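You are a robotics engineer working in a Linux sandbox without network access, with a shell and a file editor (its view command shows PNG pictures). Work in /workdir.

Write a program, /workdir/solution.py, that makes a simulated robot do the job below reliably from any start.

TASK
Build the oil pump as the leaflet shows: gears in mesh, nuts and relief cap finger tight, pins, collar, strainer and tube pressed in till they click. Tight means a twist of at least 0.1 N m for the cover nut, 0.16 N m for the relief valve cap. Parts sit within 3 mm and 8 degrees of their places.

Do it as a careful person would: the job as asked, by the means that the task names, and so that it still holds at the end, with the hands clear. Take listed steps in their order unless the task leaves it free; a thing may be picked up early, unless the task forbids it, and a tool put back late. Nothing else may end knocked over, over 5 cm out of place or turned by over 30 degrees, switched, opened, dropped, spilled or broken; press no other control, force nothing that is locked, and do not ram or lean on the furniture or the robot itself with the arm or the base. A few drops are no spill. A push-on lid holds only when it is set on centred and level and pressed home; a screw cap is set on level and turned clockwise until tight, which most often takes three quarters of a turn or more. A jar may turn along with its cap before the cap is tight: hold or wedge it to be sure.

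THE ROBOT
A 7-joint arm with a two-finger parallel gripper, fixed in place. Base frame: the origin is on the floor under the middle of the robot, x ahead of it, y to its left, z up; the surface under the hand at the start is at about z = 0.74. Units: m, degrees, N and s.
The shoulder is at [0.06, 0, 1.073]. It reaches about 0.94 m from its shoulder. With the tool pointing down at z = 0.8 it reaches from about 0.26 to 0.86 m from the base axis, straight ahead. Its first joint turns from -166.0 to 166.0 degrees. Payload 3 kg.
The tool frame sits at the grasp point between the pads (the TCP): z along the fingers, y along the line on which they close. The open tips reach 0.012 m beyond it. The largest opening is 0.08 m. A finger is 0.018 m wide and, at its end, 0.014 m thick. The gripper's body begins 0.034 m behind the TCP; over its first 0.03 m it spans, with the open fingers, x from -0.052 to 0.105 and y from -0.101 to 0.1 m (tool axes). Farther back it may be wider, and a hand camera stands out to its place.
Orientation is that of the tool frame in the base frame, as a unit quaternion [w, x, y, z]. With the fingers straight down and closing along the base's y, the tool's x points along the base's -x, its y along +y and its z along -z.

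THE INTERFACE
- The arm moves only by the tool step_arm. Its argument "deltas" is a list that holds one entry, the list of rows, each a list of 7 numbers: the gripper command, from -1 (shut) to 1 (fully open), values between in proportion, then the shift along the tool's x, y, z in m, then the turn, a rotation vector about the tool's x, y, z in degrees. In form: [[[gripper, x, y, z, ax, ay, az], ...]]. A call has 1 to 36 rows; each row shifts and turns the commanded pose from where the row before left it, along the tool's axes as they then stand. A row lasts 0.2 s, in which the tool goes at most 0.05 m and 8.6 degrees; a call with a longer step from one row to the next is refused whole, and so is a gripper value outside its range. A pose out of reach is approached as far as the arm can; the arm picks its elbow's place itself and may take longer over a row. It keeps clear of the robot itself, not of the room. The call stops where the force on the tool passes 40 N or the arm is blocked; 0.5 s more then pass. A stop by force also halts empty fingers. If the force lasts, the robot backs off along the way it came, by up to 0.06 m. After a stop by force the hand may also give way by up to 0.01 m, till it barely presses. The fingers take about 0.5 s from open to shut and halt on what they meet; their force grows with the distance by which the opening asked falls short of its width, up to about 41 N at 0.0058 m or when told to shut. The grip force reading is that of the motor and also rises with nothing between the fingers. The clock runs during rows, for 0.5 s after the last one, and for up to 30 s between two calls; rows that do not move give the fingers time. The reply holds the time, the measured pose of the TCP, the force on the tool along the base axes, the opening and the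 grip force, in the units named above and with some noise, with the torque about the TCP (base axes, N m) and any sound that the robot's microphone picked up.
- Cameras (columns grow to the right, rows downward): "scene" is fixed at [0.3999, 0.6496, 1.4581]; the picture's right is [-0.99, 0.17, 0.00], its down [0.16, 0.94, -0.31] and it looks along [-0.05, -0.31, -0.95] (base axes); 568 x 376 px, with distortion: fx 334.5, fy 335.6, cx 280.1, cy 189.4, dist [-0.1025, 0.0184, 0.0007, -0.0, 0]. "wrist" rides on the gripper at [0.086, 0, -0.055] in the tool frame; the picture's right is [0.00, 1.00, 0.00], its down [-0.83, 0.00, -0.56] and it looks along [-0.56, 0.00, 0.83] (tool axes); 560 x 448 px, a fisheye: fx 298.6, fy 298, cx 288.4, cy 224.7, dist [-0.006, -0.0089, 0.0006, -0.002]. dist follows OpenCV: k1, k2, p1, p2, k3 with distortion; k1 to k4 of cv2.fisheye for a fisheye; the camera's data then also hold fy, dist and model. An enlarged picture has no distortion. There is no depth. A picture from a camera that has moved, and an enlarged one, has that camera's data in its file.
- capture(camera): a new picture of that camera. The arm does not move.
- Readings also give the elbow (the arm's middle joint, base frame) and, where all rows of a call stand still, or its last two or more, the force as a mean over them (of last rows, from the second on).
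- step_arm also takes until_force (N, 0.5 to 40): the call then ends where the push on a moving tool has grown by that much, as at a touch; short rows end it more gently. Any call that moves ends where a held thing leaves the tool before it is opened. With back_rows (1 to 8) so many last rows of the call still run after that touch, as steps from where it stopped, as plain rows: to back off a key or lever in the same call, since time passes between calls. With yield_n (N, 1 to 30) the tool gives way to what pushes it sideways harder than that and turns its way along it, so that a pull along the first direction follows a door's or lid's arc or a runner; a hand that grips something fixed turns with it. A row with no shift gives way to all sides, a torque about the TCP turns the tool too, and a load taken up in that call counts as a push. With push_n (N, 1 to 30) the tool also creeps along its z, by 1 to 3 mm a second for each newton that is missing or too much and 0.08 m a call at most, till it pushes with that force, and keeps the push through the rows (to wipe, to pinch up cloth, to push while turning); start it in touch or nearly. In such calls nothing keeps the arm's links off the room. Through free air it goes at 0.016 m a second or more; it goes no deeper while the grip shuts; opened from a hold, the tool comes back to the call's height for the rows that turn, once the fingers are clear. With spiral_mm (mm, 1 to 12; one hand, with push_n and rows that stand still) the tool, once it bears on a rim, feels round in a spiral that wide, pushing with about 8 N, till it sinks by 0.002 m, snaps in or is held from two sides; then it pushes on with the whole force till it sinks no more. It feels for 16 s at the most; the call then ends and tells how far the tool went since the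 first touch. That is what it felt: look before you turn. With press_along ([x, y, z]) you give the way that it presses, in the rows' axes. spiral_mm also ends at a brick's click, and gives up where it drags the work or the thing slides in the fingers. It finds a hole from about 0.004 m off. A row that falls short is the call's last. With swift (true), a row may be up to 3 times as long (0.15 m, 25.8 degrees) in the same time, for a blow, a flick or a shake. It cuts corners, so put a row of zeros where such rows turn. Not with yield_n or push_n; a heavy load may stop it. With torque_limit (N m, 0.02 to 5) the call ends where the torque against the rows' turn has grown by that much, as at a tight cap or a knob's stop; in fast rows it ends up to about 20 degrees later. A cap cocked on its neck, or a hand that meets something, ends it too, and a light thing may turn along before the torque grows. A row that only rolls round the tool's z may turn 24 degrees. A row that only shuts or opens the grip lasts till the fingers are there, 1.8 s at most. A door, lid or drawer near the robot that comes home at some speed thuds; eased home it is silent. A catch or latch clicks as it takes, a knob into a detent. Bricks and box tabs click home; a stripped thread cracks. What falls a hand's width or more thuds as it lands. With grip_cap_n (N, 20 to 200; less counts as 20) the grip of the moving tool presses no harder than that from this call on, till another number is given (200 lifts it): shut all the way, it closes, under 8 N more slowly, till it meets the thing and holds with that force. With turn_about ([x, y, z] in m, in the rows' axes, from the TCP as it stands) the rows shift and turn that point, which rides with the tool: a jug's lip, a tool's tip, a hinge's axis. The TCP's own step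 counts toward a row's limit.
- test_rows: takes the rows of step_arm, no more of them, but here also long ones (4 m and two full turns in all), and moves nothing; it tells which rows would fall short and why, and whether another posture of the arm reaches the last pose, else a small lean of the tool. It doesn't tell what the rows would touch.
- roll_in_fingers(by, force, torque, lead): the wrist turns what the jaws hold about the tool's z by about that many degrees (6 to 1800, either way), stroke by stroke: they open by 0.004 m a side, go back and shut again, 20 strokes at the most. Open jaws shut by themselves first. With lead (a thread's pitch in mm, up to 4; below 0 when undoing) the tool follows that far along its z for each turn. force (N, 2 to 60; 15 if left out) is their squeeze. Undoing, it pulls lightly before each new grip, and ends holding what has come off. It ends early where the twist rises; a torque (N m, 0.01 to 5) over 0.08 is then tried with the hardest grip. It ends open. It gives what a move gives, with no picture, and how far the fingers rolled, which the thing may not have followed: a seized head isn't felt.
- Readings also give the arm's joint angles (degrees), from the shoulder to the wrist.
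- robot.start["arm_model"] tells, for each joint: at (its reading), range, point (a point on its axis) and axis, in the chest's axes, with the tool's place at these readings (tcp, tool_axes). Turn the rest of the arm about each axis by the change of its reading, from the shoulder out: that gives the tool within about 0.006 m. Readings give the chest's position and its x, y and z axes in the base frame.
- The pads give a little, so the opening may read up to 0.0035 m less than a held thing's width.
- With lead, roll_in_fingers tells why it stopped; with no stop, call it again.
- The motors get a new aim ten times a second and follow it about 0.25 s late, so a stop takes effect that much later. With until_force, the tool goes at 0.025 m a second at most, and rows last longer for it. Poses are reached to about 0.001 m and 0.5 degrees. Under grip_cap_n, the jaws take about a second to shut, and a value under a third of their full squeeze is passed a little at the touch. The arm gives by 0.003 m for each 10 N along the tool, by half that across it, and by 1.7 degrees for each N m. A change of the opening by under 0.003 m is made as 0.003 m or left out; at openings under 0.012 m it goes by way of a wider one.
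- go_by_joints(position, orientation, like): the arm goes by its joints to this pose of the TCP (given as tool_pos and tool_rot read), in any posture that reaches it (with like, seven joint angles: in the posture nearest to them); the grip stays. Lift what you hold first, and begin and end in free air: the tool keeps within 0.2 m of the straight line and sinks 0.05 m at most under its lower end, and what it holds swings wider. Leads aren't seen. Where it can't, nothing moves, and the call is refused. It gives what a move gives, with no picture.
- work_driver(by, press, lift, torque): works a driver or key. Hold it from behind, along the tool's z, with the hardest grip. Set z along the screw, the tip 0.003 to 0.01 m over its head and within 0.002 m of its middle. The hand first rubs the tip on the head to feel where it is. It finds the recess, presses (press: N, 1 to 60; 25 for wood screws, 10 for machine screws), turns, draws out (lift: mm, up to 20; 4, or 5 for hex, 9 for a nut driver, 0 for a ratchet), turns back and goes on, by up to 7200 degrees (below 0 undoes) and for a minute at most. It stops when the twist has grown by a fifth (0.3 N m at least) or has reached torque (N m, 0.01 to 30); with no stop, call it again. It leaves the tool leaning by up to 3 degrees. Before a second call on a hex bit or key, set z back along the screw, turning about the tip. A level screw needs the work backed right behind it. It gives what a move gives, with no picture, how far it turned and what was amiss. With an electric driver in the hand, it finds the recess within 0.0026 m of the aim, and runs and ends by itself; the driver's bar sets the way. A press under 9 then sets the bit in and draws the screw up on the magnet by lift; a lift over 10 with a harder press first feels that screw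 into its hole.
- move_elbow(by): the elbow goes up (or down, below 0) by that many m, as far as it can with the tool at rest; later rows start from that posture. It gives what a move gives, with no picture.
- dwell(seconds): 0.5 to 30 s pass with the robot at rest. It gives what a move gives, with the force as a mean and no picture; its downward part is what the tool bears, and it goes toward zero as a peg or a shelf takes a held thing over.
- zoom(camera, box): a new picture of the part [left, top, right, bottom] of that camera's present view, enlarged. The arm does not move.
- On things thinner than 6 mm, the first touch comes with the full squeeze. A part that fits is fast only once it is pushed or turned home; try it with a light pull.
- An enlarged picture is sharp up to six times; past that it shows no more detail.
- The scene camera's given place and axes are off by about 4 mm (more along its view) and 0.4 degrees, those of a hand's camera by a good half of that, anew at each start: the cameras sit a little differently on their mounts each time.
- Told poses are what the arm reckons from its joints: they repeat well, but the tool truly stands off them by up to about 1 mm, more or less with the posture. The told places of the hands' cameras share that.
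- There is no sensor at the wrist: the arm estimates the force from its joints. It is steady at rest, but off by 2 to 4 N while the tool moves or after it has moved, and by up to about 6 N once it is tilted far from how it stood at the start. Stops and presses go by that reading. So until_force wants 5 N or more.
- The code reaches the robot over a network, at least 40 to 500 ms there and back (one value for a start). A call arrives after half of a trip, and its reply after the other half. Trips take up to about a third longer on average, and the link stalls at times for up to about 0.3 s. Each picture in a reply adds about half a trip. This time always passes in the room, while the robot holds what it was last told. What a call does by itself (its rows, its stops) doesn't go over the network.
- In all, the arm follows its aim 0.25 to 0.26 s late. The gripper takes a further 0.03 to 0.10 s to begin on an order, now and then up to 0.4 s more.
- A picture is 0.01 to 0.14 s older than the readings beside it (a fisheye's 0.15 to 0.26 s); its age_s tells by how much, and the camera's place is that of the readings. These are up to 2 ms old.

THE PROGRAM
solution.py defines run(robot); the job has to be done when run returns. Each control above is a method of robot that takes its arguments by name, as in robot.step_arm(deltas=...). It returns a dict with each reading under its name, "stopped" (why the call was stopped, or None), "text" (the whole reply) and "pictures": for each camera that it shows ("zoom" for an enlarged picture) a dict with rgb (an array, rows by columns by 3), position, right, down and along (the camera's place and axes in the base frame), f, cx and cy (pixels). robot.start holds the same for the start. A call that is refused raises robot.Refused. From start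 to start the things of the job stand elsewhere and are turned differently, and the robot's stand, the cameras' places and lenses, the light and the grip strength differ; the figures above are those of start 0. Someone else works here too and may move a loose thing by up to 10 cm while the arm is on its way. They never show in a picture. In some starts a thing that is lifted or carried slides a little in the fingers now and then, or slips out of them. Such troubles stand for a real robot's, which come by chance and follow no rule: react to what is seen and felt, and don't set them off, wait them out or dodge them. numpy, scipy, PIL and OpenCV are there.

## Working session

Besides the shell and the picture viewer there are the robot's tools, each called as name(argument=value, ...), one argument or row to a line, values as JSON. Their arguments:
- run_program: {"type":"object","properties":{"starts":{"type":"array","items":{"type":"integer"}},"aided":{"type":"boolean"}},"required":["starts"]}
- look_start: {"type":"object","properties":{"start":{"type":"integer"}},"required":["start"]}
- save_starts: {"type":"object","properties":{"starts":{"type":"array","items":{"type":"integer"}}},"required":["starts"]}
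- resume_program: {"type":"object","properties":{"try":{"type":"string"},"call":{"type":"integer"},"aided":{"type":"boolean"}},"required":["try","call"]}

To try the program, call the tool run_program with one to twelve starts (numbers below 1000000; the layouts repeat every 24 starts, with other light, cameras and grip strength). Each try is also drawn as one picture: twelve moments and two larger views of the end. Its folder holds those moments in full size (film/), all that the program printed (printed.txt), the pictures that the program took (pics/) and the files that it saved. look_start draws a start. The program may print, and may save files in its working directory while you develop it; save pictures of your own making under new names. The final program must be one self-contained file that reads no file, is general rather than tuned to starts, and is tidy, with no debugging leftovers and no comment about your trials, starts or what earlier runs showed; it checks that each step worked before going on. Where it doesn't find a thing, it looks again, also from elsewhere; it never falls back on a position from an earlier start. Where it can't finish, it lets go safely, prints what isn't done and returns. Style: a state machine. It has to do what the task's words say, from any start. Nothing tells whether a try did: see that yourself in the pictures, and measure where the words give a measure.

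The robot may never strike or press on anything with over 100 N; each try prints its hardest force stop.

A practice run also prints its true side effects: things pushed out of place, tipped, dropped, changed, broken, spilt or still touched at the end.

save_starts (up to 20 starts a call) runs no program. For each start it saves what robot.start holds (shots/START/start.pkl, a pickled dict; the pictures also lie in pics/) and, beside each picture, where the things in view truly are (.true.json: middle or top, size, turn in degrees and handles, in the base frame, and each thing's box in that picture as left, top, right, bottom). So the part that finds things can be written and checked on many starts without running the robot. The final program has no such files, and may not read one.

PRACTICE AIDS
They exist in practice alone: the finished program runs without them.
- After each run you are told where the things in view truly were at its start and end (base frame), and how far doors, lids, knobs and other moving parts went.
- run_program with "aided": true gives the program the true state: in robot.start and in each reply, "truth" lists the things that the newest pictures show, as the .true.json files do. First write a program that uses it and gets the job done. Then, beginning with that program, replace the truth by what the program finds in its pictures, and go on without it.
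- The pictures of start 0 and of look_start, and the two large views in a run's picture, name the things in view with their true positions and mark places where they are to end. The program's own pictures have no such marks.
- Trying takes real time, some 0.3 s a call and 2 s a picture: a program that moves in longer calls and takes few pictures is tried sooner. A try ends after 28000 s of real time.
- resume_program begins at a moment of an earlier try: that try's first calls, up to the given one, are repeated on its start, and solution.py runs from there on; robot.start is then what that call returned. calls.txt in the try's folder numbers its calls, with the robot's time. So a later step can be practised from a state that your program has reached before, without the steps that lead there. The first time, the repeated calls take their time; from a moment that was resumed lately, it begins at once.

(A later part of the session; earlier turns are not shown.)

```bash
cd /workdir; cat dev/src/35_find.py
```

```text
# ---------------------------------------------------------------- finding things in pictures

@dataclass(eq=False)
class Thing:
    name: str
    pose: np.ndarray
    quality: float = 1.0

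    @property
    def shape(self):
        return SHAPES[self.name]

    @property
    def centre(self):
        return apply(self.pose, self.shape.centre)

    @property
    def axis(self):
        return self.pose[:3, 2]


def hand_things(tool, opening):
    fingers = [Thing('finger', tool @ turn(Z, side) @ shift(y=opening / 2)) for side in (0, 180)]
    return fingers + [Thing('palm', tool)]


def silhouette(thing, view, origin=(0, 0), size=None):
    """The thing's outline, filled, in the picture or in a window of it."""
    mask = np.zeros((view.size if size is None else size)[::-1], np.uint8)
    pixels = np.clip(view.project(apply(thing.pose, thing.shape.piece_points)) - origin, -4000, 4000)
    for piece in np.split(np.round(8 * pixels).astype(np.int32), thing.shape.piece_ends):
        cv2.fillConvexPoly(mask, cv2.convexHull(piece), 1, shift=3)
    return mask


def grown(mask, pixels):
    side = 2 * max(int(round(pixels)), 1) + 1
    return cv2.dilate(mask, cv2.getStructuringElement(cv2.MORPH_ELLIPSE, (side, side)))


def window(thing, view, margin):
    """Origin and size of the picture's part that holds the thing, with a margin in pixels."""
    pixels = np.clip(view.project(apply(thing.pose, thing.shape.piece_points)), -600, 1200)
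    low = np.floor(pixels.min(0) - margin).astype(int)
    return low, np.ceil(pixels.max(0) + margin).astype(int) - low + 1


def cut(image, origin, size):
    """A window of the image; zero where it sticks out."""
    part = np.zeros(size[::-1], np.float32)
    (x0, y0), (x1, y1) = np.maximum(origin, 0), np.minimum(origin + size, image.shape[::-1])
    if x1 > x0 and y1 > y0:
        part[y0 - origin[1]:y1 - origin[1], x0 - origin[0]:x1 - origin[0]] = image[y0:y1, x0:x1]
    return part


class Evidence:
    """Which pixels of a view speak for a thing of some colour (1), against it (-1) or tell nothing (0)."""

    def __init__(self, view, known, ground):
        self.view, self.tallies = view, {}
        self.occluders = [t for t in known if t.name not in BOARDS and view.sees(t.centre, -t.shape.radius)]
        self.occluders += hand_things(view.tool, view.opening)
        self.open = np.ones(view.size[::-1], np.int8)
        labels = [Thing('label', board.pose @ shift(y=board.shape.low[1])) for board in ground.boards]
        for thing in self.occluders + [label for label in labels if view.sees(label.centre, -40)]:
            fringe = 14 * view.scale(thing.centre) if thing.name == 'leaflet' else 2
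            self.open[grown(silhouette(thing, view), min(fringe, 30)) > 0] = 0
        rows, columns = np.mgrid[0:view.size[1]:4, 0:view.size[0]:4]
        spots = view.on_plane(np.c_[columns.ravel(), rows.ravel()] + 1.5, ground.table)
        on_bench = ground.margin(spots) > 3
        for thing in known:
            if thing.name == 'leaflet':
                along, behind, _ = apply(inverse(thing.pose), spots).T
                on_bench &= (np.abs(along) > 230) | (behind < 0)
        self.bench = cv2.resize(on_bench.reshape(rows.shape).astype(np.float32), tuple(view.size.tolist())) > 0.5

    def votes(self, colour):
        if colour not in self.tallies:
            region = self.open if colour == 'white' else self.open * self.bench
            against = region * ~self.view.shows(AKIN[colour]) if colour in AKIN else region
            self.tallies[colour] = np.where(self.view.shows(colour), region, -against)
        return self.tallies[colour]

    def hiders(self):
        return [(thing.shape, thing.pose) for thing in self.occluders]


def agreement(votes, mask, rim):
    """How well a filled outline, with the rim around it, matches the votes at each place: 1 at best."""
    own, other = np.maximum(votes, 0), np.maximum(-votes, 0)
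    hits, misses, spill = (cv2.matchTemplate(a, b.astype(np.float32), cv2.TM_CCORR)
                           for a, b in ((own, mask), (other, mask), (own, rim)))
    return hits / (0.85 * (hits + misses) + 0.15 * mask.sum() + spill + 1e-3)


def template(thing, view):
    width = np.clip(0.25 * thing.shape.radius, 3, 12) * view.scale(thing.centre)
    origin, size = window(thing, view, width + 2)
    mask = silhouette(thing, view, origin, size)
    return origin, size, mask, grown(mask, width) - grown(mask, 1)


def slide(thing, view, votes, reach):
    """The thing moved level to where its outline fits the votes best, within reach (pixels); and how well."""
    origin, size, mask, rim = template(thing, view)
    reach = np.ceil(np.broadcast_to(reach, 2)).astype(int)
    scores = agreement(cut(votes, origin - reach, size + 2 * reach), mask, rim)
    _, best, _, place = cv2.minMaxLoc(scores)
    centre = view.on_plane(view.project(thing.centre) + place - reach, thing.centre[2])[0]
    return Thing(thing.name, shift(*(centre - thing.centre)) @ thing.pose, best)


def attitudes(name):
    """The ways in which a thing of that kind may lie about."""
    kind = KINDS[name]
    for tilt in kind.tilts:
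        period = kind.period if tilt % 180 == 0 else 180 if tilt == 90 and kind.reversible else 360
        for yaw in np.arange(0, period or 1, 12 if period < 90 else 15):
            yield turn(Z, yaw) @ turn(Y if name != 'leaflet' else X, tilt)


def proposals(name, evidence, ground, rivals=()):
    """Rough poses for such a thing, one for each tilt at each patch of its colour that no two rival views show better."""
    view, shape, kind = evidence.view, SHAPES[name], KINDS[name]
    votes = evidence.votes(kind.colour)
    patches = cv2.morphologyEx((votes > 0).astype(np.uint8), cv2.MORPH_OPEN, np.ones((3, 3), np.uint8))
    _, _, boxes, _ = cv2.connectedComponentsWithStats(patches)
    thin, medium, long = np.sort(shape.high - shape.low)
    least = medium * (thin if name in PARTS else long / 2)
    found = []
    for left, top, width, height, area in boxes[1:]:
        middle = (left + width / 2, top + height / 2)
        spot = view.on_plane(middle, ground.table + 15)[0]
        better = sum(rival.margin(spot) > view.margin(spot) for rival in rivals)
        if area < 0.3 * least * view.scale(spot) ** 2 or better > 1:
            continue
        best = {}
        for attitude in attitudes(name):
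            thing = Thing(name, attitude)
            for _ in range(2):
                place = view.on_plane(middle, max(thing.centre[2], ground.table))[0]
                thing = ground.lower(Thing(name, shift(*(place - thing.centre)) @ thing.pose))
            spare = np.abs(np.array([width, height]) - window(thing, view, 0)[1])
            thing = slide(thing, view, votes, spare / 2 + 3)
            tilt = round(angle_between(attitude[:3, 2], Z))
            if tilt not in best or thing.quality > best[tilt].quality:
                best[tilt] = thing
        for thing in best.values():
            if thing.quality > 0.4:
                found += [slide(rest, view, votes, 4) for rest in resting_poses(thing, ground)]
    return found


def resting_poses(thing, ground):
    """How the thing may rest at about this place: one way on even ground, several at an edge."""
    if thing.name not in PARTS or np.ptp(ground.height(apply(thing.pose, 1.2 * thing.shape.hull - 0.2 * thing.shape.centre))) == 0:
        return [ground.lower(thing)]
    rests = [ground.lower(thing)]
    for offset in [np.zeros(3)] + [3 * level(angle) for angle in range(0, 360, 90)]:
        rest = ground.settle(Thing(thing.name, shift(*offset) @ thing.pose))
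        if not any(angle_between(rest.axis, other.axis) < 6 and abs(rest.centre[2] - other.centre[2]) < 3 for other in rests):
            rests.append(rest)
    return rests


def judge(thing, evidences):
    """Sets the thing's quality, 0 to 1, from how its outline, edges and brightness bear out in the views."""
    kind, fills, shades, weights = KINDS[thing.name], [], [], []
    for evidence in evidences:
        origin, size, mask, rim = template(thing, evidence.view)
        votes = cut(evidence.votes(kind.colour), origin, size)
        seen = np.abs(votes[mask > 0]).sum() / max(mask.sum(), 1)
        if seen > 0.25:
            fills.append(agreement(votes, mask, rim).item())
            shades.append(np.median(cut(evidence.view.shade, origin, size)[mask * cut(evidence.open, origin, size) > 0]))
            weights.append(seen ** 2)
    if not fills:
        return Thing(thing.name, thing.pose, 0.0)
    hiders = {evidence.view: evidence.hiders() for evidence in evidences}
    support = edge_support(thing.shape, thing.pose, list(hiders), hiders.get)
    shade = np.average(shades, weights=weights)
    judge.parts = (np.average(fills, weights=weights), support, shade)
    off_shade = max(kind.shade[0] - shade, shade - kind.shade[1], 0)
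    return Thing(thing.name, thing.pose, np.average(fills, weights=weights) * np.sqrt(support) * np.exp(-2 * off_shade))


def refine(thing, evidences, ground):
    """Fits a roughly placed part to the edges in the views that show it best."""
    evidences = [e for e in evidences if e.view.sees(thing.centre, -thing.shape.radius / 3)]
    evidences = sorted(evidences, key=lambda e: -e.view.scale(thing.centre) * max(e.view.margin(thing.centre), 1) ** 0.3)
    hiders = {evidence.view: evidence.hiders() for evidence in evidences[:4]}
    views, shape, T, period = list(hiders), thing.shape, thing.pose, KINDS[thing.name].period
    step = 60 / shape.radius
    stages = [((2, 2, 0, 0, 0, 9 if thing.axis[2] < 0.95 or period == 360 else 0), np.eye(3))]
    if 0 < period < 360:
        stages.insert(0, ((1, 1, 0, 0, 0, period / 2), T[:3, :3]))
    for ranges, axes in stages:
        poses = nearby(T, apply(T, shape.centre), ranges, (1, 1, 1, 1, 1, step), axes)
        T = poses[search(shape, poses, views, 0.5, hiders.get).argmax()]
    reaches = (2.5, 1.5, 1, 0.7, 0.5)
    free = Thing(thing.name, fit(shape, T, views, reaches, (30, 30, 30 if len(views) > 1 else 0.1, 30, 30, 60),
                                 occluders=hiders.get))
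    rest = ground.settle(free)
    afloat = np.linalg.norm(rest.centre - free.centre)
    rest = judge(Thing(thing.name, fit(shape, rest.pose, views, reaches[1:], RESTING, occluders=hiders.get)), evidences[:4])
    free = judge(free, evidences[:4])
    free.quality *= np.interp(afloat, (3, 9), (0.93, 0.8))
    return max(rest, free, key=lambda t: t.quality)


def climb(thing, evidences):
    """Shifts and turns a large thing on the table while the match of its outline improves."""
    def match(T):
        total = 0
        for evidence in evidences:
            votes = evidence.votes(KINDS[thing.name].colour)
            total += votes[silhouette(Thing(thing.name, T), evidence.view) > 0].sum()
        return total

    T, best = thing.pose, match(thing.pose)
    for size in thing.shape.radius * np.array([0.2, 0.1, 0.05, 0.02, 0.01]):
        angle = np.degrees(size / thing.shape.radius)
        for _ in range(12):
            moves = [shift(*size * level(a)) for a in range(0, 360, 45)]
            moves += [about(T[:3, 3], turn(Z, a)) for a in (angle, -angle)]
            scores = [match(move @ T) for move in moves]
            if max(scores) <= best:
                break
            T, best = moves[int(np.argmax(scores))] @ T, max(scores)
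    return Thing(thing.name, T, best)


def find_large(name, views, known, ground):
    """Finds the body, a board or the leaflet in wide views."""
    evidences = [Evidence(view, known, ground) for view in views]
    rough = sorted((t for e in evidences for t in proposals(name, e, ground)), key=lambda t: -t.quality)[:3]
    starts = [Thing(name, t.pose @ turn(Z, spin)) for t in rough for spin in ([0, 180] if name == 'body' else [0])]
    if name == 'leaflet':
        starts = [ground.lower(Thing(name, shift(*t.centre) @ turn(Z, heading(t.centre) - 90) @ turn(X, 60)
                                      @ shift(*-t.shape.centre))) for t in rough]
    if not starts:
        return None
    found = (judge(climb(thing, evidences), evidences) for thing in starts)
    return max(found, key=lambda thing: thing.quality)


def alike(a, b, distance=4.0):
    same_axis = angle_between(a.axis, b.axis) < 15 or KINDS[a.name].reversible and angle_between(a.axis, -b.axis) < 15
    same_turn = KINDS[a.name].period < 360 or angle_between(a.pose[:3, 0], b.pose[:3, 0]) < 20
    return np.linalg.norm(a.centre - b.centre) < distance and same_axis and same_turn


def overlap(a, b):
    small, large = sorted((a, b), key=lambda thing: thing.shape.radius)
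    if np.linalg.norm(a.centre - b.centre) > a.shape.radius + b.shape.radius:
        return False
    inner = small.shape.centre + 0.7 * (small.shape.skin - small.shape.centre)
    return (large.shape.contains(apply(inverse(large.pose) @ small.pose, inner)).mean() > 0.1
            or np.linalg.norm(a.centre - b.centre) < 0.6 * small.shape.radius)


def detect(wanted, views, known, ground, least=0.5):
    """Finds the wanted parts (a name for each piece) in the views, beside the known things: large ones first."""
    found = []
    for large in (True, False):
        names = [name for name in wanted if (SHAPES[name].radius > 26) == large]
        evidences = [Evidence(view, known + found, ground) for view in views]
        candidates = [thing for name in sorted(set(names)) for thing in
                      candidates_for(name, 3 + 3 * names.count(name), evidences, ground) if thing.quality > least]
        detect.candidates = candidates + ([] if large else detect.candidates)
        found += assign(names, candidates)
    return found


def candidates_for(name, most, evidences, ground):
    views = [evidence.view for evidence in evidences]
    distinct = []
    for thing in sorted((t for e in evidences for t in proposals(name, e, ground, views)), key=lambda t: -t.quality):
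        if not any(alike(thing, other, 2.0) for other in distinct):
            distinct.append(thing)
    judged = sorted((judge_roughly(thing, evidences) for thing in distinct[:3 * most]), key=lambda t: -t.quality)
    return [refine(thing, evidences, ground) for thing in judged[:most]]


def assign(names, candidates):
    """Gives each name at most one candidate and each place at most one name, for the best total quality."""
    places = []
    for thing in sorted(candidates, key=lambda t: -t.quality):
        place = next((place for place in places if overlap(thing, next(iter(place.values())))), None)
        if place is None:
            places.append({thing.name: thing})
        else:
            place.setdefault(thing.name, thing)
    gains = np.array([[place[name].quality if name in place else 0 for place in places] for name in names])
    rows, columns = linear_sum_assignment(gains.reshape(len(names), len(places)), maximize=True)
    return [places[column][names[row]] for row, column in zip(rows, columns) if gains[row, column] > 0]


def judge_roughly(thing, evidences):
    """The thing with its outline's mean agreement in all views that show it as its quality."""
    scores = [slide(thing, e.view, e.votes(KINDS[thing.name].colour), 3).quality
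              for e in evidences if e.view.sees(thing.centre, thing.shape.radius / 2)]
    return Thing(thing.name, thing.pose, np.mean([thing.quality] + scores))


class Ground:
    """The bench's top: its height, the outline of its mat and the boards that things may lie on."""

    def __init__(self, table, views):
        self.table = table
        points = []
        for view in views:
            mat = (view.shows('mat') & (view.shade > -0.8)).astype(np.uint8)
            _, labels, stats, _ = cv2.connectedComponentsWithStats(cv2.erode(mat, np.ones((3, 3), np.uint8)))
            large = 1 + np.flatnonzero(stats[1:, 4] > 0.2 * stats[1:, 4].max(initial=0))
            points.append(view.on_plane(np.argwhere(np.isin(labels, large))[:, ::-1], table))
        self.outline = cv2.boxPoints(cv2.minAreaRect(np.vstack(points)[:, :2].astype(np.float32))).astype(float)
        self.lay([])

    def margin(self, points):
        """How far inside the mat's outline each point lies."""
        sides = unit(np.roll(self.outline, -1, axis=0) - self.outline)
        inward = sides[:, ::-1] * [-1, 1]
        inward *= np.sign((self.outline.mean(0) - self.outline[0]) @ inward[0])
        return (np.asarray(points)[..., :2] @ inward.T - np.sum(self.outline * inward, axis=1)).min(-1)

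    def lay(self, things):
        """Draws the height map anew, with these level things on the table."""
        self.boards = [thing for thing in things if thing.name in BOARDS]
        self.corner = self.outline.min(0) - 50
        self.relief = np.zeros(np.ceil(np.ptp(self.outline, axis=0) + 100).astype(int)[::-1], np.uint8)
        tops = [apply(t.pose, solid.vertices()[-1]) for t in things for solid in t.shape.solids if not solid.hole]
        for top in sorted(tops, key=lambda top: top[0, 2]):
            ring = np.round(8 * (top[:, :2] - self.corner)).astype(np.int32)
            cv2.fillConvexPoly(self.relief, ring, int(round(top[0, 2] - self.table)), shift=3)

    def height(self, points):
        cells = np.clip(np.round(points[..., :2] - self.corner).astype(int), 0, np.array(self.relief.shape[::-1]) - 1)
        return self.table + self.relief[cells[..., 1], cells[..., 0]]

    def lower(self, thing):
        """The thing raised or lowered until it just touches the ground."""
        points = apply(thing.pose, thing.shape.hull)
        floor = self.height(points) if thing.name in PARTS else self.table
        return Thing(thing.name, shift(z=np.max(floor - points[:, 2])) @ thing.pose, thing.quality)

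    def settle(self, thing):
        """The thing lowered and tipped as far as its weight would tip it."""
        def weight_point(t):
            return apply(t.pose, t.shape.weight_point)

        thing = self.lower(thing)
        side = unit(np.cross(Z, thing.axis))
        axes = [side, -side] if abs(thing.axis[2]) < 0.7 else [level(a) for a in range(0, 360, 30)]
        for angle in (4, 1):
            for _ in range(12):
                tipped = [self.lower(Thing(thing.name, about(weight_point(thing), turn(axis, angle)) @ thing.pose,
                                           thing.quality)) for axis in axes]
                lowest = min(tipped, key=lambda t: weight_point(t)[2])
                if weight_point(lowest)[2] > weight_point(thing)[2] - 0.005 * angle:
                    break
                thing = lowest
        return thing
```

```bash
cd /workdir; cat dev/src/40_arm.py dev/src/45_space.py
```

```text
# ---------------------------------------------------------------- the arm

class Kinematics:
    """Forward and inverse kinematics from the arm model that the robot tells at the start."""

    def __init__(self, start):
        model = start['arm_model']
        chest = pose(np.array(start['chest axes']).T, 1000 * np.array(start['chest position']))
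        self.zero, self.limits = np.array(model['at']), np.array(model['range'])
        self.points = apply(chest, 1000 * np.array(model['point']))
        self.axes = unit(np.array(model['axis']) @ chest[:3, :3].T)
        self.tool = chest @ pose(Rotation.from_matrix(np.array(model['tool_axes']).T).as_matrix(),
                                 1000 * np.array(model['tcp']))
        self.shoulder = self.points[1]
        self.cross = np.array([np.cross(np.eye(3), axis) for axis in self.axes])
        self.square = self.cross @ self.cross

    def forward(self, q):
        angle = np.radians(q - self.zero)[:, None, None]
        turns = np.eye(3) + np.sin(angle) * self.cross + (1 - np.cos(angle)) * self.square
        R, t = np.eye(3), np.zeros(3)
        points, axes = np.empty((7, 3)), np.empty((7, 3))
        for i in range(7):
            points[i], axes[i] = R @ self.points[i] + t, R @ self.axes[i]
            R = R @ turns[i]
            t = points[i] - R @ self.points[i]
        return pose(R, t) @ self.tool, points, axes

    def within_reach(self, T):
        """A quick test, from the wrist's distance to the shoulder."""
        to_shoulder = self.shoulder - (T[:3, 3] - 210.4 * T[:3, 2])
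        along = to_shoulder @ T[:3, 2]
        return np.hypot(np.linalg.norm(to_shoulder - along * T[:3, 2]) - 88, along) < 717

    def solve(self, T, seed, comfort=0.3):
        """Joint angles for the pose, found from the seed, or None."""
        q = np.array(seed, float)
        low, high = self.limits[:, 0] + 5, self.limits[:, 1] - 5
        low[3] = 30
        for k in range(40):
            now, points, axes = self.forward(q)
            error = np.r_[(T[:3, 3] - now[:3, 3]) / 300, cv2.Rodrigues(T[:3, :3] @ now[:3, :3].T)[0].ravel()]
            if np.abs(error).max() < 1e-3 and (k > 8 or not comfort):
                return q
            J = np.vstack([np.cross(axes, now[:3, 3] - points).T / 300, axes.T])
            right = J.T @ np.linalg.inv(J @ J.T + 1e-3 * np.eye(6))
            step = np.degrees(right @ error)
            if comfort and k < 10:
                wish = np.clip(q, low + 25, high - 25) - q
                wish[2] -= 0.5 * q[2]
                step += comfort * (wish - right @ (J @ wish))
            q = np.clip(q + step * min(1, 25 / max(np.abs(step).max(), 1e-9)), low, high)
        return None

    def postures(self, T):
        """Elbow-up joint angles that reach the pose."""
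        if not self.within_reach(T):
            return []
        azimuth = heading(T[:3, 3] - 200 * T[:3, 2] - self.shoulder)
        wrists = [(0, 50)] if T[2, 2] < -0.8 else [(0, 50), (100, 70), (-100, 70)]
        found = []
        for twist, bend in wrists:
            seed = np.array([azimuth, 20, 0, 110, twist, bend, 0.0])
            start = self.forward(seed)[0]
            x = inverse(start)[:3, :3] @ (swing(T[:3, 2], start[:3, 2]) @ T)[:3, 0]
            seed[6] = wrap(heading(x) + 45) - 45
            q = self.solve(T, np.clip(seed, *self.limits.T))
            if q is not None and all(np.abs(q - other).max() > 15 for other in found):
                found.append(q)
        return found

    def strain(self, q):
        """Grows as joints near their ends or the arm its full stretch."""
        room = np.minimum(q - self.limits[:, 0], self.limits[:, 1] - q)
        return np.sum(np.maximum(0, 1 - room / 25) ** 2) + max(0, 1 - (q[3] - 30) / 30) ** 2 + (q[2] / 120) ** 2


class Arm:
    """The robot's controls in mm and base-frame poses; keeps track of the commanded pose."""

    def __init__(self, robot):
        self.robot = robot
        self.kinematics = Kinematics(robot.start)
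        self.offset, self.sightings = np.zeros(3), []
        self._read(robot.start)
        self.aim, self.asked = self.tool, 80.0
        wrist = robot.start['pictures']['wrist']
        self.lens = {key: wrist[key] for key in ('f', 'fy', 'cx', 'cy', 'dist')}
        self.frame = np.array(wrist['rgb'].shape[1::-1])
        self.camera = Camera(inverse(pose(self.kinematics.tool[:3, :3], self.tool[:3, 3])) @ told_camera_pose(wrist))

    def _read(self, reply):
        w, x, y, z = reply['tool_rot']
        self.tool = pose(Rotation.from_quat([x, y, z, w]).as_matrix(), 1000 * np.array(reply['tool_pos']) + self.offset)
        self.joints = np.array(reply['joint angles'], float)
        self.force = np.array(reply.get('mean force', reply['ft_force']), float)
        self.opening = 1000 * reply['opening']
        self.reply = reply
        return reply

    def _rows(self, poses):
        rows, last = [], self.aim
        for T in poses:
            step = inverse(last) @ T
            rows.append([self.asked / 40 - 1, *(step[:3, 3] / 1000), *rotation_vector(step)])
            last = T
        return [[[float(value) for value in row] for row in rows]]

    def follow(self, poses, **options):
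        """Runs one row for each pose; tells whether all of them ran."""
        for first in range(0, len(poses), 36):
            part = poses[first:first + 36]
            reply = self._read(self.robot.step_arm(deltas=self._rows(part), **options))
            self.aim = self.tool if reply['stopped'] else part[-1]
            if reply['stopped']:
                return False
        return True

    def line(self, target, stride=30.0, start=None):
        """Poses along the straight way to the target, stride mm apart at the most."""
        start = self.aim if start is None else start
        way, spin = target[:3, 3] - start[:3, 3], rotation_vector(target @ inverse(start))
        count = int(max(1, np.ceil(np.linalg.norm(way) / stride), np.ceil(np.linalg.norm(spin) / 8)))
        return [pose(cv2.Rodrigues(np.radians(spin * s))[0] @ start[:3, :3], start[:3, 3] + way * s)
                for s in np.arange(1, count + 1) / count]

    def move(self, target, stride=30.0, rest=0, **options):
        if not rest and np.allclose(target, self.aim, atol=1e-6):
            return True
        return self.follow(self.line(target, stride) + [target] * rest, **options)

    def jump(self, target, joints):
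        x, y, z, w = Rotation.from_matrix(target[:3, :3]).as_quat()
        reply = self._read(self.robot.go_by_joints(position=[float(v) for v in (target[:3, 3] - self.offset) / 1000],
                                                   orientation=[float(v) for v in (w, x, y, z)],
                                                   like=[float(v) for v in joints]))
        self.aim = self.tool if reply['stopped'] else target
        return not reply['stopped']

    def set_opening(self, width, **options):
        self.asked = float(np.clip(width, 0, 80))
        return self.follow([self.aim], **options)

    def rest(self, seconds=0.5):
        self._read(self.robot.dwell(seconds=seconds))

    def picture(self, point, size):
        """An enlarged wrist picture that shows size mm around the point."""
        local = apply(inverse(self.tool @ self.camera.mount @ self.camera.correction), point)
        lens = self.lens
        matrix = np.array([[lens['f'], 0, lens['cx']], [0, lens['fy'], lens['cy']], [0, 0, 1]], float)
        middle = cv2.fisheye.distortPoints(np.array([[local[:2] / local[2]]]), matrix, np.array(lens['dist'], float))
        half = np.clip(lens['f'] * np.arctan(size / 2 / np.linalg.norm(local)), self.frame[0] / 12, self.frame[1] / 2)
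        middle = np.clip(middle.ravel(), half, self.frame - half)
        reply = self.robot.zoom(camera='wrist', box=[float(v) for v in (*(middle - half), *(middle + half))])
        view = View(reply['pictures']['zoom'], self.camera, self.opening)
        self._align(view)
        return view

    def _align(self, view):
        """Takes up the small offset between the told places of the tool and of its camera; the camera's count."""
        R = self.tool[:3, :3]
        gap = view.told[:3, 3] - self.tool[:3, 3] + self.offset
        self.sightings.append(np.c_[R, np.eye(3), gap])
        rows = np.vstack([*self.sightings, np.c_[np.zeros((3, 3)), 0.7 * np.eye(3), np.zeros(3)]])
        self.camera.mount[:3, 3] = np.linalg.lstsq(rows[:, :6], rows[:, 6], rcond=None)[0][:3]
        change = shift(*gap - R @ self.camera.mount[:3, 3] - self.offset)
        self.offset, self.tool, self.aim = self.offset + change[:3, 3], change @ self.tool, change @ self.aim


def tool_down(yaw, tilt=0.0):
    """Fingers down with the camera's side towards yaw; a positive tilt lowers that side."""
    x = level(yaw)
    return pose(np.column_stack([x, np.cross(-Z, x), -Z])) @ turn(Y, -tilt)


# ---------------------------------------------------------------- free space

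def box_points(x0, x1, y0, y1, z0, z1, spacing):
    """Points on the faces of a box."""
    ticks = [np.linspace(a, b, int(np.ceil((b - a) / spacing)) + 1) for a, b in ((x0, x1), (y0, y1), (z0, z1))]
    grid = np.stack(np.meshgrid(*ticks), -1).reshape(-1, 3)
    return grid[np.any((grid == grid.min(0)) | (grid == grid.max(0)), axis=1)]


def tube_points(radius, z0, z1, spacing):
    ring = radius * circle_points(np.arange(0, 360, np.degrees(spacing / radius)))
    return np.vstack([np.c_[ring, np.full(len(ring), z)] for z in np.arange(z0, z1 + 1, spacing)])


PAD_MIDDLE = 2.8  # along the tool's z
FINGER = np.vstack([box_points(-9, 9, 0, 14.5, -6.2, 12, 3), box_points(-10, 10, 9, 22, -14, -6, 3.4),
                    box_points(-11, 11, 11, 28, -36, -14, 4.4)])
HAND = np.vstack([box_points(-23, 23, -101, 101, -60, -35, 9), box_points(-32, 32, -101, 101, -104, -60, 11),
                  box_points(-53, -26, -16, 16, -90, -48, 9), box_points(32, 88, -15, 15, -85, -60, 10),
                  apply(shift(86, 0, -55) @ turn(Y, -34), box_points(-12, 12, -15, 15, -24, 1, 9)),
                  tube_points(46, -160, -100, 12), tube_points(58, -260, -164, 16)])
BALL = unit(np.array([d for d in itertools.product((-1, 0, 1), (-1, 0, 1), (-1, 0)) if any(d)], float))
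TIGHT, WIDE, LOOSE = 2, 8, 25  # sideways gaps to keep: for fingers, for the hand, and on the way


def finger_points(opening):
    one = FINGER + [0, opening / 2, 0]
    return np.vstack([one, one * [1, -1, 1]])


class Space:
    """Height maps of the bench with all that is on it, widened by each gap; things not yet found may be unknown mm high."""

    def __init__(self, ground, kinematics, unknown=0):
        self.ground, self.kinematics = ground, kinematics
        self.corner = ground.outline.min(0) - 200
        self.bare = np.full(np.ceil(np.ptp(ground.outline, axis=0) + 400).astype(int)[::-1], 150, np.uint8)
        middle = ground.outline.mean(0)
        known = ground.outline + 70 * unit(ground.outline - middle)
        front = np.argsort(np.linalg.norm(known, axis=1))[:2]
        across = unit(known[front].mean(0) - middle)
        known = cv2.convexHull(np.vstack([known, known[front] + 900 * across]).astype(np.float32))
        cv2.fillConvexPoly(self.bare, np.round(known - self.corner).astype(np.int32), unknown)
        self.patches, self.things, self.maps = {}, None, {}

    def _patch(self, thing):
        """Corner and heights of the part of each map that the thing covers."""
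        points = apply(thing.pose, thing.shape.fine_skin) - [*self.corner, self.ground.table]
        cells = np.round(points[:, :2]).astype(int)
        low = cells.min(0) - LOOSE - 4
        heights = np.zeros((cells.max(0) - low + LOOSE + 5)[::-1], np.uint8)
        np.maximum.at(heights, tuple((cells - low).T[::-1]), np.clip(np.ceil(points[:, 2]), 0, 255).astype(np.uint8))
        heights = cv2.morphologyEx(heights, cv2.MORPH_CLOSE, np.ones((5, 5), np.uint8))
        return low, {gap: grown(heights, gap) for gap in (TIGHT, WIDE, LOOSE)}

    def fill(self, things):
        """Draws the maps with these things in them."""
        if things == self.things:
            return
        self.things = list(things)
        self.maps = {gap: self.bare.copy() for gap in (TIGHT, WIDE, LOOSE)}
        for thing in things:
            key = (thing.name, thing.pose.round(1).tobytes())
            if key not in self.patches:
                self.patches[key] = self._patch(thing)
            low, patches = self.patches[key]
            for gap, patch in patches.items():
                x0, y0 = np.maximum(low, 0)
                part = self.maps[gap][y0:max(low[1] + patch.shape[0], 0), x0:max(low[0] + patch.shape[1], 0)]
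                np.maximum(part, patch[y0 - low[1]:, x0 - low[0]:][:part.shape[0], :part.shape[1]], out=part)

    def top(self, points, gap):
        cells = np.clip((points[..., :2] - self.corner + 0.5).astype(int), 0, np.array(self.bare.shape[::-1]) - 1)
        return self.ground.table + self.maps[gap][cells[..., 1], cells[..., 0]]

    def depth(self, points, gap):
        """How far the points would have to rise to be clear; below 0 if they are."""
        return float(np.max(self.top(points, gap) - points[:, 2]))

    def rise(self, tool, *openings):
        """How far the hand would have to rise from that pose to work there with these openings."""
        fingers = apply(tool, np.vstack([finger_points(opening) for opening in openings]))
        return max(self.depth(fingers, TIGHT) + 1, self.depth(apply(tool, HAND), WIDE) + 3)

    def link_depth(self, joints):
        _, points, axes = self.kinematics.forward(joints)
        elbow, wrist = points[3], points[4]
        centres = [elbow + s * (wrist - elbow) for s in (0, 0.25, 0.5, 0.75, 1)]
        centres += [centre + side * axes[5] for centre in centres[3:] for side in (-65, 65)]
        return self.depth((np.array(centres)[:, None] + 58 * BALL).reshape(-1, 3), LOOSE) + 8

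    def travel_rise(self, tool, opening, load):
        """How far the hand, with the load's points (tool frame), would have to rise to be free to travel."""
        points = np.vstack([finger_points(opening)[::7], HAND[::3], load])
        return self.depth(apply(tool, points), LOOSE) + 25
```

```bash
cd /workdir; cat dev/src/50_plan.py
```

```text
# ---------------------------------------------------------------- planning

@dataclass
class Band:
    """A stretch of a part, along its axis, that the pads can close on, and the directions in which they can."""
    bottom: float
    top: float
    width: float
    period: float = 0   # the directions come that many degrees apart; any will do if 0
    phase: float = 0


# The first band of each part is the one by which it is fitted.
BANDS = {
    'pin': [Band(0, 22, 11.8)],
    'spindle': [Band(0, 50, 14)],
    'idler gear': [Band(0, 25, 45.8, 36, 18)],
    'drive gear': [Band(45, 70, 14), Band(10, 35, 45.8, 36, 18)],
    'cover': [Band(12, 25.4, 27.9, 180, 90)],
    'nut': [Band(2.5, 12, 13, 60)],
    'plunger': [Band(0, 22, 16)],
    'spring': [Band(0, 29.4, 13.8)],
    'cap': [Band(3, 21, 30, 60)],
    'sprocket': [Band(7, 16.8, 26.4), Band(0, 6, 53.4)],
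    'collar': [Band(0, 12, 22)],
    'tube': [Band(22, 60, 19)],
    'strainer': [Band(68, 82, 56), Band(27, 47, 20)],
}
# For parts that lie: where their end faces are, and how far above the axis the pads take them.
ENDS = {'pin': (0, 22, 0), 'spindle': (0, 50, 0), 'idler gear': (0, 25, 12), 'drive gear': (10, 35, 19),
        'nut': (0.5, 12, 0), 'plunger': (0, 22, 0), 'spring': (0.5, 29.4, 0), 'cap': (0, 24, 0), 'collar': (0, 12, 2),
        'tube': (0, 60, 0)}
TILTS = (0, 12, 19, 25, 31, -12, -24, -34, -44)


@dataclass
class Stance:
    """A pose of the tool with joint angles that reach it."""
    tool: np.ndarray
    joints: np.ndarray
    cost: float
    hold: 'Hold' = None


@dataclass
class Hold:
    """A part in the fingers: its pose in the tool's frame, its width there and an opening that clears it."""
    name: str
    pose: np.ndarray
    width: float
    clear: float

    @property
    def load(self):
        return apply(self.pose, SHAPES[self.name].hull[::5])


def raised(T, height):
    return shift(z=height) @ T


def lean_of(T):
    return angle_between(T[:3, 2], Z)


def frames(thing):
    """The thing's pose, and the one with its ends changed over where they are alike."""
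    flipped = thing.pose @ about(thing.shape.centre, turn(X, 180))
    return [thing.pose, flipped] if KINDS[thing.name].reversible else [thing.pose]


def upright(thing):
    return min(frames(thing), key=lean_of)


def tipping_angle(shape):
    foot = shape.corners[shape.corners[:, 2] < shape.low[2] + 0.2]
    return np.degrees(np.arctan2(np.abs(foot[:, :2]).max(0).min(), shape.weight_point[2]))


def tool_at(point, closing, tilt):
    """The tool with its pads' middle at the point, closing along that direction and tilted about it."""
    x = unit(np.cross(closing, -Z))
    return pose(np.column_stack([x, closing, np.cross(x, closing)]), point) @ turn(Y, -tilt) @ shift(z=-PAD_MIDDLE)


def pad_reach(tilt):
    """How far below their middle the tilted pads end."""
    return 9.2 * np.abs(level(tilt)).sum()


def closings(T, band):
    directions = [T[:3, :3] @ level(yaw) for yaw in np.arange(0, 360, band.period or 15) + band.phase]
    return [direction for direction in directions if abs(direction[2]) < 0.27]


def fitting_grips(thing, bite):
    """Tool poses from straight above, with bite mm of the part between the pads: (tool, width, how far it may rise)."""
    T, band = upright(thing), BANDS[thing.name][0]
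    if lean_of(T) < 6:
        for closing in closings(T, band):
            point = apply(T, [0, 0, band.top - bite + pad_reach(0)])
            yield tool_at(point, level(heading(closing)), 0), band.width, min(bite - 7, 4)


def moving_grips(thing):
    """Tool poses in which the part can be carried, however it lies: (tool, width, how far it may rise)."""
    T = upright(thing)
    lean = lean_of(T)
    if abs(lean - 90) > 45:
        for band, tilt in itertools.product(BANDS[thing.name], TILTS):
            bite, sign = min(band.top - band.bottom, 15), np.sign(90 - lean)
            point = apply(T, [0, 0, (band.top if sign > 0 else band.bottom) + sign * (pad_reach(tilt) - bite)])
            for closing in closings(T, band):
                yield tool_at(point, closing, tilt), band.width, bite - 6 - abs(tilt) / 20
        return
    across = unit(np.cross(Z, T[:3, 2]))
    for tilt, side in itertools.product(TILTS, (1, -1)):
        give = pad_reach(tilt) - 3 - min(abs(tilt), 24) / 16
        for band in BANDS[thing.name]:
            inset = min(4, (band.top - band.bottom) / 2)
            for height in np.linspace(band.bottom + inset, band.top - inset, int((band.top - band.bottom) // 10) + 1):
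                yield tool_at(apply(T, [0, 0, height]), side * across, tilt), band.width, give
        if thing.name in ENDS and abs(lean - 90) < 22:
            bottom, top, above = ENDS[thing.name]
            for aside in (0, 5, -5):
                point = apply(T, [0, 0, (bottom + top) / 2]) + above * np.cross(T[:3, 2], across) + aside * across
                yield tool_at(point, side * T[:3, 2], tilt), top - bottom, give


def awkward_grips(thing):
    """The same grips with the tool rolled to one side, or turned so that the closing pads have to turn the part."""
    for tool, width, give in moving_grips(thing):
        middle = apply(tool, [0, 0, PAD_MIDDLE])
        for roll in (-24, -16, -8, 8, 16, 24):
            yield about(middle, turn(level(heading(tool[:3, 1]) + 90), roll)) @ tool, width, give
        if abs(lean_of(thing.pose) - 90) < 45:
            for skew in (-24, -12, 12, 24):
                yield about(middle, turn(Z, skew)) @ tool, width + abs(skew) / 5, give


def fouls(thing, tool, width, opening):
    """Whether the part itself is in the way of the hand, or of the pads as they close."""
    x, y, z = apply(inverse(tool) @ thing.pose, thing.shape.hull).T
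    pads = (np.abs(x) < 9.5) & (z < 12) & (z > -7) & (np.abs(y) > width / 2 + 2)
    fingers = (np.abs(x) < 12) & (z <= -7) & (np.abs(y) > width / 2 + 8) & (np.abs(y) < opening / 2 + 30)
    palm = z < np.interp(x, (-60, -56, -28, -25, 25, 28, 66, 70), (-200, -45, -45, -32, -32, -55, -55, -40))
    return (pads | fingers | palm).any()


def on_floor(name, attitude):
    """The pose of a part in that attitude, its middle over the origin and its lowest point just above it."""
    R = pose(attitude[:3, :3])
    return shift(*-apply(R, SHAPES[name].centre)[:2], 0.3 - apply(R, SHAPES[name].hull)[:, 2].min()) @ R


def righted(hold, overturned=False):
    """The attitude nearest upright in which the hand can let the part go on the bench; None if it would fall back."""
    if KINDS[hold.name].reversible and hold.pose[:3, 2] @ (X - Z) < 0:
        hold.pose = hold.pose @ about(SHAPES[hold.name].centre, turn(X, 180))
    axis = unit(np.cross(hold.pose[2, :3], -Z))
    for lean in np.arange(0, 112 if overturned else 0.55 * tipping_angle(SHAPES[hold.name]), 2):
        tool = on_floor(hold.name, turn(axis, lean)) @ inverse(hold.pose)
        sunk = max(3 - apply(tool, HAND)[:, 2].min(), 1 - apply(tool, finger_points(hold.width + 6))[:, 2].min())
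        if sunk < (9 if overturned else 0):
            return turn(axis, lean)
    return None


class Planner:
    """Chooses grips, places and ways that keep the robot clear of all it knows of."""

    def __init__(self, space):
        self.space, self.kinematics = space, space.kinematics

    def stances(self, options, near, most):
        """Stances, the cheapest first, for the best of the options (cost, tool, hold) that the arm reaches."""
        found = []
        options = sorted((o for o in options if self.kinematics.within_reach(o[1])), key=lambda option: option[0])
        for tried, (cost, tool, hold) in enumerate(options):
            if tried >= (most if found else 4 * most):
                break
            for q in self.kinematics.postures(tool):
                above = self.kinematics.solve(raised(tool, 125), q, 0)
                if above is not None and self.space.link_depth(q) < 0:
                    strain = max(self.kinematics.strain(q), self.kinematics.strain(above))
                    if strain < 0.9:
                        found.append(Stance(tool, q, cost + 1.5 * strain + np.abs(q - near).max() / 300, hold))
        return sorted(found, key=lambda stance: stance.cost)

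    def pick_options(self, thing, grips):
        """Those of the grips that there is room for, as (cost, tool, hold)."""
        options = []
        for tool, width, give in grips:
            if not self.kinematics.within_reach(tool):
                continue
            for gap, penalty in ((14, 0), (9, 0.3), (5, 1.0)):
                opening = min(width + gap, 80)
                rise = max(self.space.rise(tool, width, opening), 0)
                while rise <= give and fouls(thing, raised(tool, rise), width, opening):
                    rise += 1.5
                if rise <= give:
                    tool = raised(tool, rise)
                    crowded = self.space.depth(apply(tool, finger_points(opening)), WIDE) > 0
                    askew = angle_between(tool[:3, 2], -Z) / 60 + 3 * abs(tool[2, 1])
                    askew += np.hypot(*(tool[:3, 3] - apply(thing.pose, thing.shape.weight_point))[:2]) / 100
                    hold = Hold(thing.name, inverse(tool) @ upright(thing), width, opening)
                    options.append((penalty + 0.3 * crowded + rise / 15 + askew, tool, hold))
                    break
        return options

    def places(self, hold, goals, near, spare):
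        """Stances for bringing the held part to one of the goals (cost, pose), or to within spare mm above it."""
        options = []
        for cost, goal in goals:
            tool = goal @ inverse(hold.pose)
            if self.kinematics.within_reach(tool):
                rise = max(self.space.rise(tool, hold.width + 6), 0)
                if rise <= spare:
                    options.append((cost + rise / 12, raised(tool, rise), hold))
        return self.stances(options, near, 10)

    def free_spots(self, around):
        """Bare places on the mat that the arm reaches with ease, the handiest first."""
        ground = self.space.ground
        ticks = np.arange(-600, 601, 25)
        spots = np.array([[*(around[:2] + offset), ground.table] for offset in itertools.product(ticks, ticks)])
        reach = np.linalg.norm((spots - self.kinematics.shoulder)[:, :2], axis=1)
        spots = spots[(ground.margin(spots) > 60) & (reach > 400) & (reach < 720)]
        rim = np.array([r * level(angle) for r in (5, 15) for angle in range(0, 360, 30)])
        spots = spots[(self.space.top(spots[:, None] + rim, LOOSE) == ground.table).all(1)]
        wide = np.array([r * level(angle) for r in (50, 90, 130) for angle in range(0, 360, 20)])
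        clutter = np.clip(self.space.top(spots[:, None] + wide, LOOSE) - ground.table - 8, 0, 50).mean(1)
        spots = spots[np.argsort(np.linalg.norm(spots - around, axis=1) + 40 * clutter)]
        apart = []
        for spot in spots:
            if all(np.linalg.norm(spot - other) > 55 for other in apart) and len(apart) < 16:
                apart.append(spot)
        return apart

    def set_downs(self, hold, attitude, spots, near, drop=0.5):
        """Stances for setting the held part down, turned any way about the vertical from that attitude."""
        attitude, hull, ground = on_floor(hold.name, attitude), SHAPES[hold.name].hull[::3], self.space.ground
        for first in range(0, len(spots), 2):
            goals = [(0.1 * k, shift(*spot) @ turn(Z, yaw) @ attitude)
                     for k, spot in enumerate(spots[first:first + 2]) for yaw in range(0, 360, 20)]
            goals = [(cost, goal) for cost, goal in goals if self.space.top(apply(goal, hull), WIDE).max() == ground.table
                     and ground.margin(apply(goal, hull)).min() > 15]
            stances = self.places(hold, goals, near, drop)
            if stances:
                return stances
        return []

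    def to_fit(self, thing, seat, goals, near):
        """A pick from which the part can go straight to its seat, or None."""
        for pick in self.stances(self.pick_options(thing, fitting_grips(thing, seat.bite)), near, 12)[:6]:
            if self.places(pick.hold, goals, pick.joints, seat.spare):
                return pick
        return None

    def to_stand(self, thing, near):
        """A pick from which the part can be set down nearer upright, on a free spot; or None."""
        overturned = lean_of(upright(thing)) > 135
        options = []
        for cost, tool, hold in self.pick_options(thing, moving_grips(thing)):
            attitude = righted(hold, overturned)
            if attitude is not None:
                options.append((cost + lean_of(attitude) / tipping_angle(thing.shape), tool, hold))
        spots = self.free_spots(thing.centre) if options else []
        for pick in self.stances(options, near, 16)[:4]:
            if self.set_downs(pick.hold, righted(pick.hold, overturned), spots, pick.joints, 10 if overturned else 0.5):
                return pick
        return None

    def to_shift(self, thing, near):
        """A pick from which the part can be laid elsewhere as it lies, or None."""
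        for grips in (moving_grips, awkward_grips):
            picks = self.stances(self.pick_options(thing, grips(thing)), near, 16)
            if picks:
                return picks[0]
        return None

    def lay_down(self, hold, attitude, around, near):
        """A stance for laying the held part where it can be stood up from, or None."""
        spots = self.free_spots(around)
        fallback = None
        for first in range(0, len(spots), 2):
            for stance in self.set_downs(hold, attitude, spots[first:first + 2], near, 4)[:4]:
                fallback = fallback or stance
                if self.to_stand(self.space.ground.settle(Thing(hold.name, stance.tool @ hold.pose)), stance.joints):
                    return stance
        return fallback

    def way(self, start, end, opening, load):
        """Joint angles to pass on a clear way by the joints, arched by the shoulder as far as need be; or None."""
        shoulder = np.eye(7)[1]
        routes = [[start, end]]
        for lift in (5, 10, 17, 26, 38):
            routes += [[start, (start + end) / 2 - lift * shoulder, end],
                       [start, start - lift * shoulder, end - lift * shoulder, end]]
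        for route in routes:
            stops = []
            for a, b in zip(route, route[1:]):
                leg = self.leg(a, b, opening, load)
                if leg is None:
                    break
                stops += leg
            else:
                return stops
        return None

    def leg(self, start, end, opening, load):
        """Stops that cut a move by the joints into nearly straight pieces; None if it isn't clear."""
        count = int(np.abs(end - start).max() // 24 + 1) * 6
        path = start + np.linspace(0, 1, count + 1)[:, None] * (end - start)
        tools = [self.kinematics.forward(q)[0] for q in path]
        if (any(self.space.travel_rise(tool, opening, load) > 10 for tool in tools)
                or any(self.space.link_depth(q) > 0 for q in path[::2]) or end[1] < self.kinematics.limits[1, 0] + 5):
            return None
        places = np.array([tool[:3, 3] for tool in tools])
        for pieces in (1, 2, 3, 6):
            ends = np.arange(pieces + 1) * count // pieces
            if all(straight_enough(places[a:b + 1]) for a, b in zip(ends, ends[1:])):
                return list(path[ends[1:]])
        return None


def straight_enough(places):
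    chord = places[0] + np.linspace(0, 1, len(places))[:, None] * (places[-1] - places[0])
    return np.linalg.norm(places - chord, axis=1).max() < 150 and places[:, 2].min() > places[[0, -1], 2].min() - 30
```

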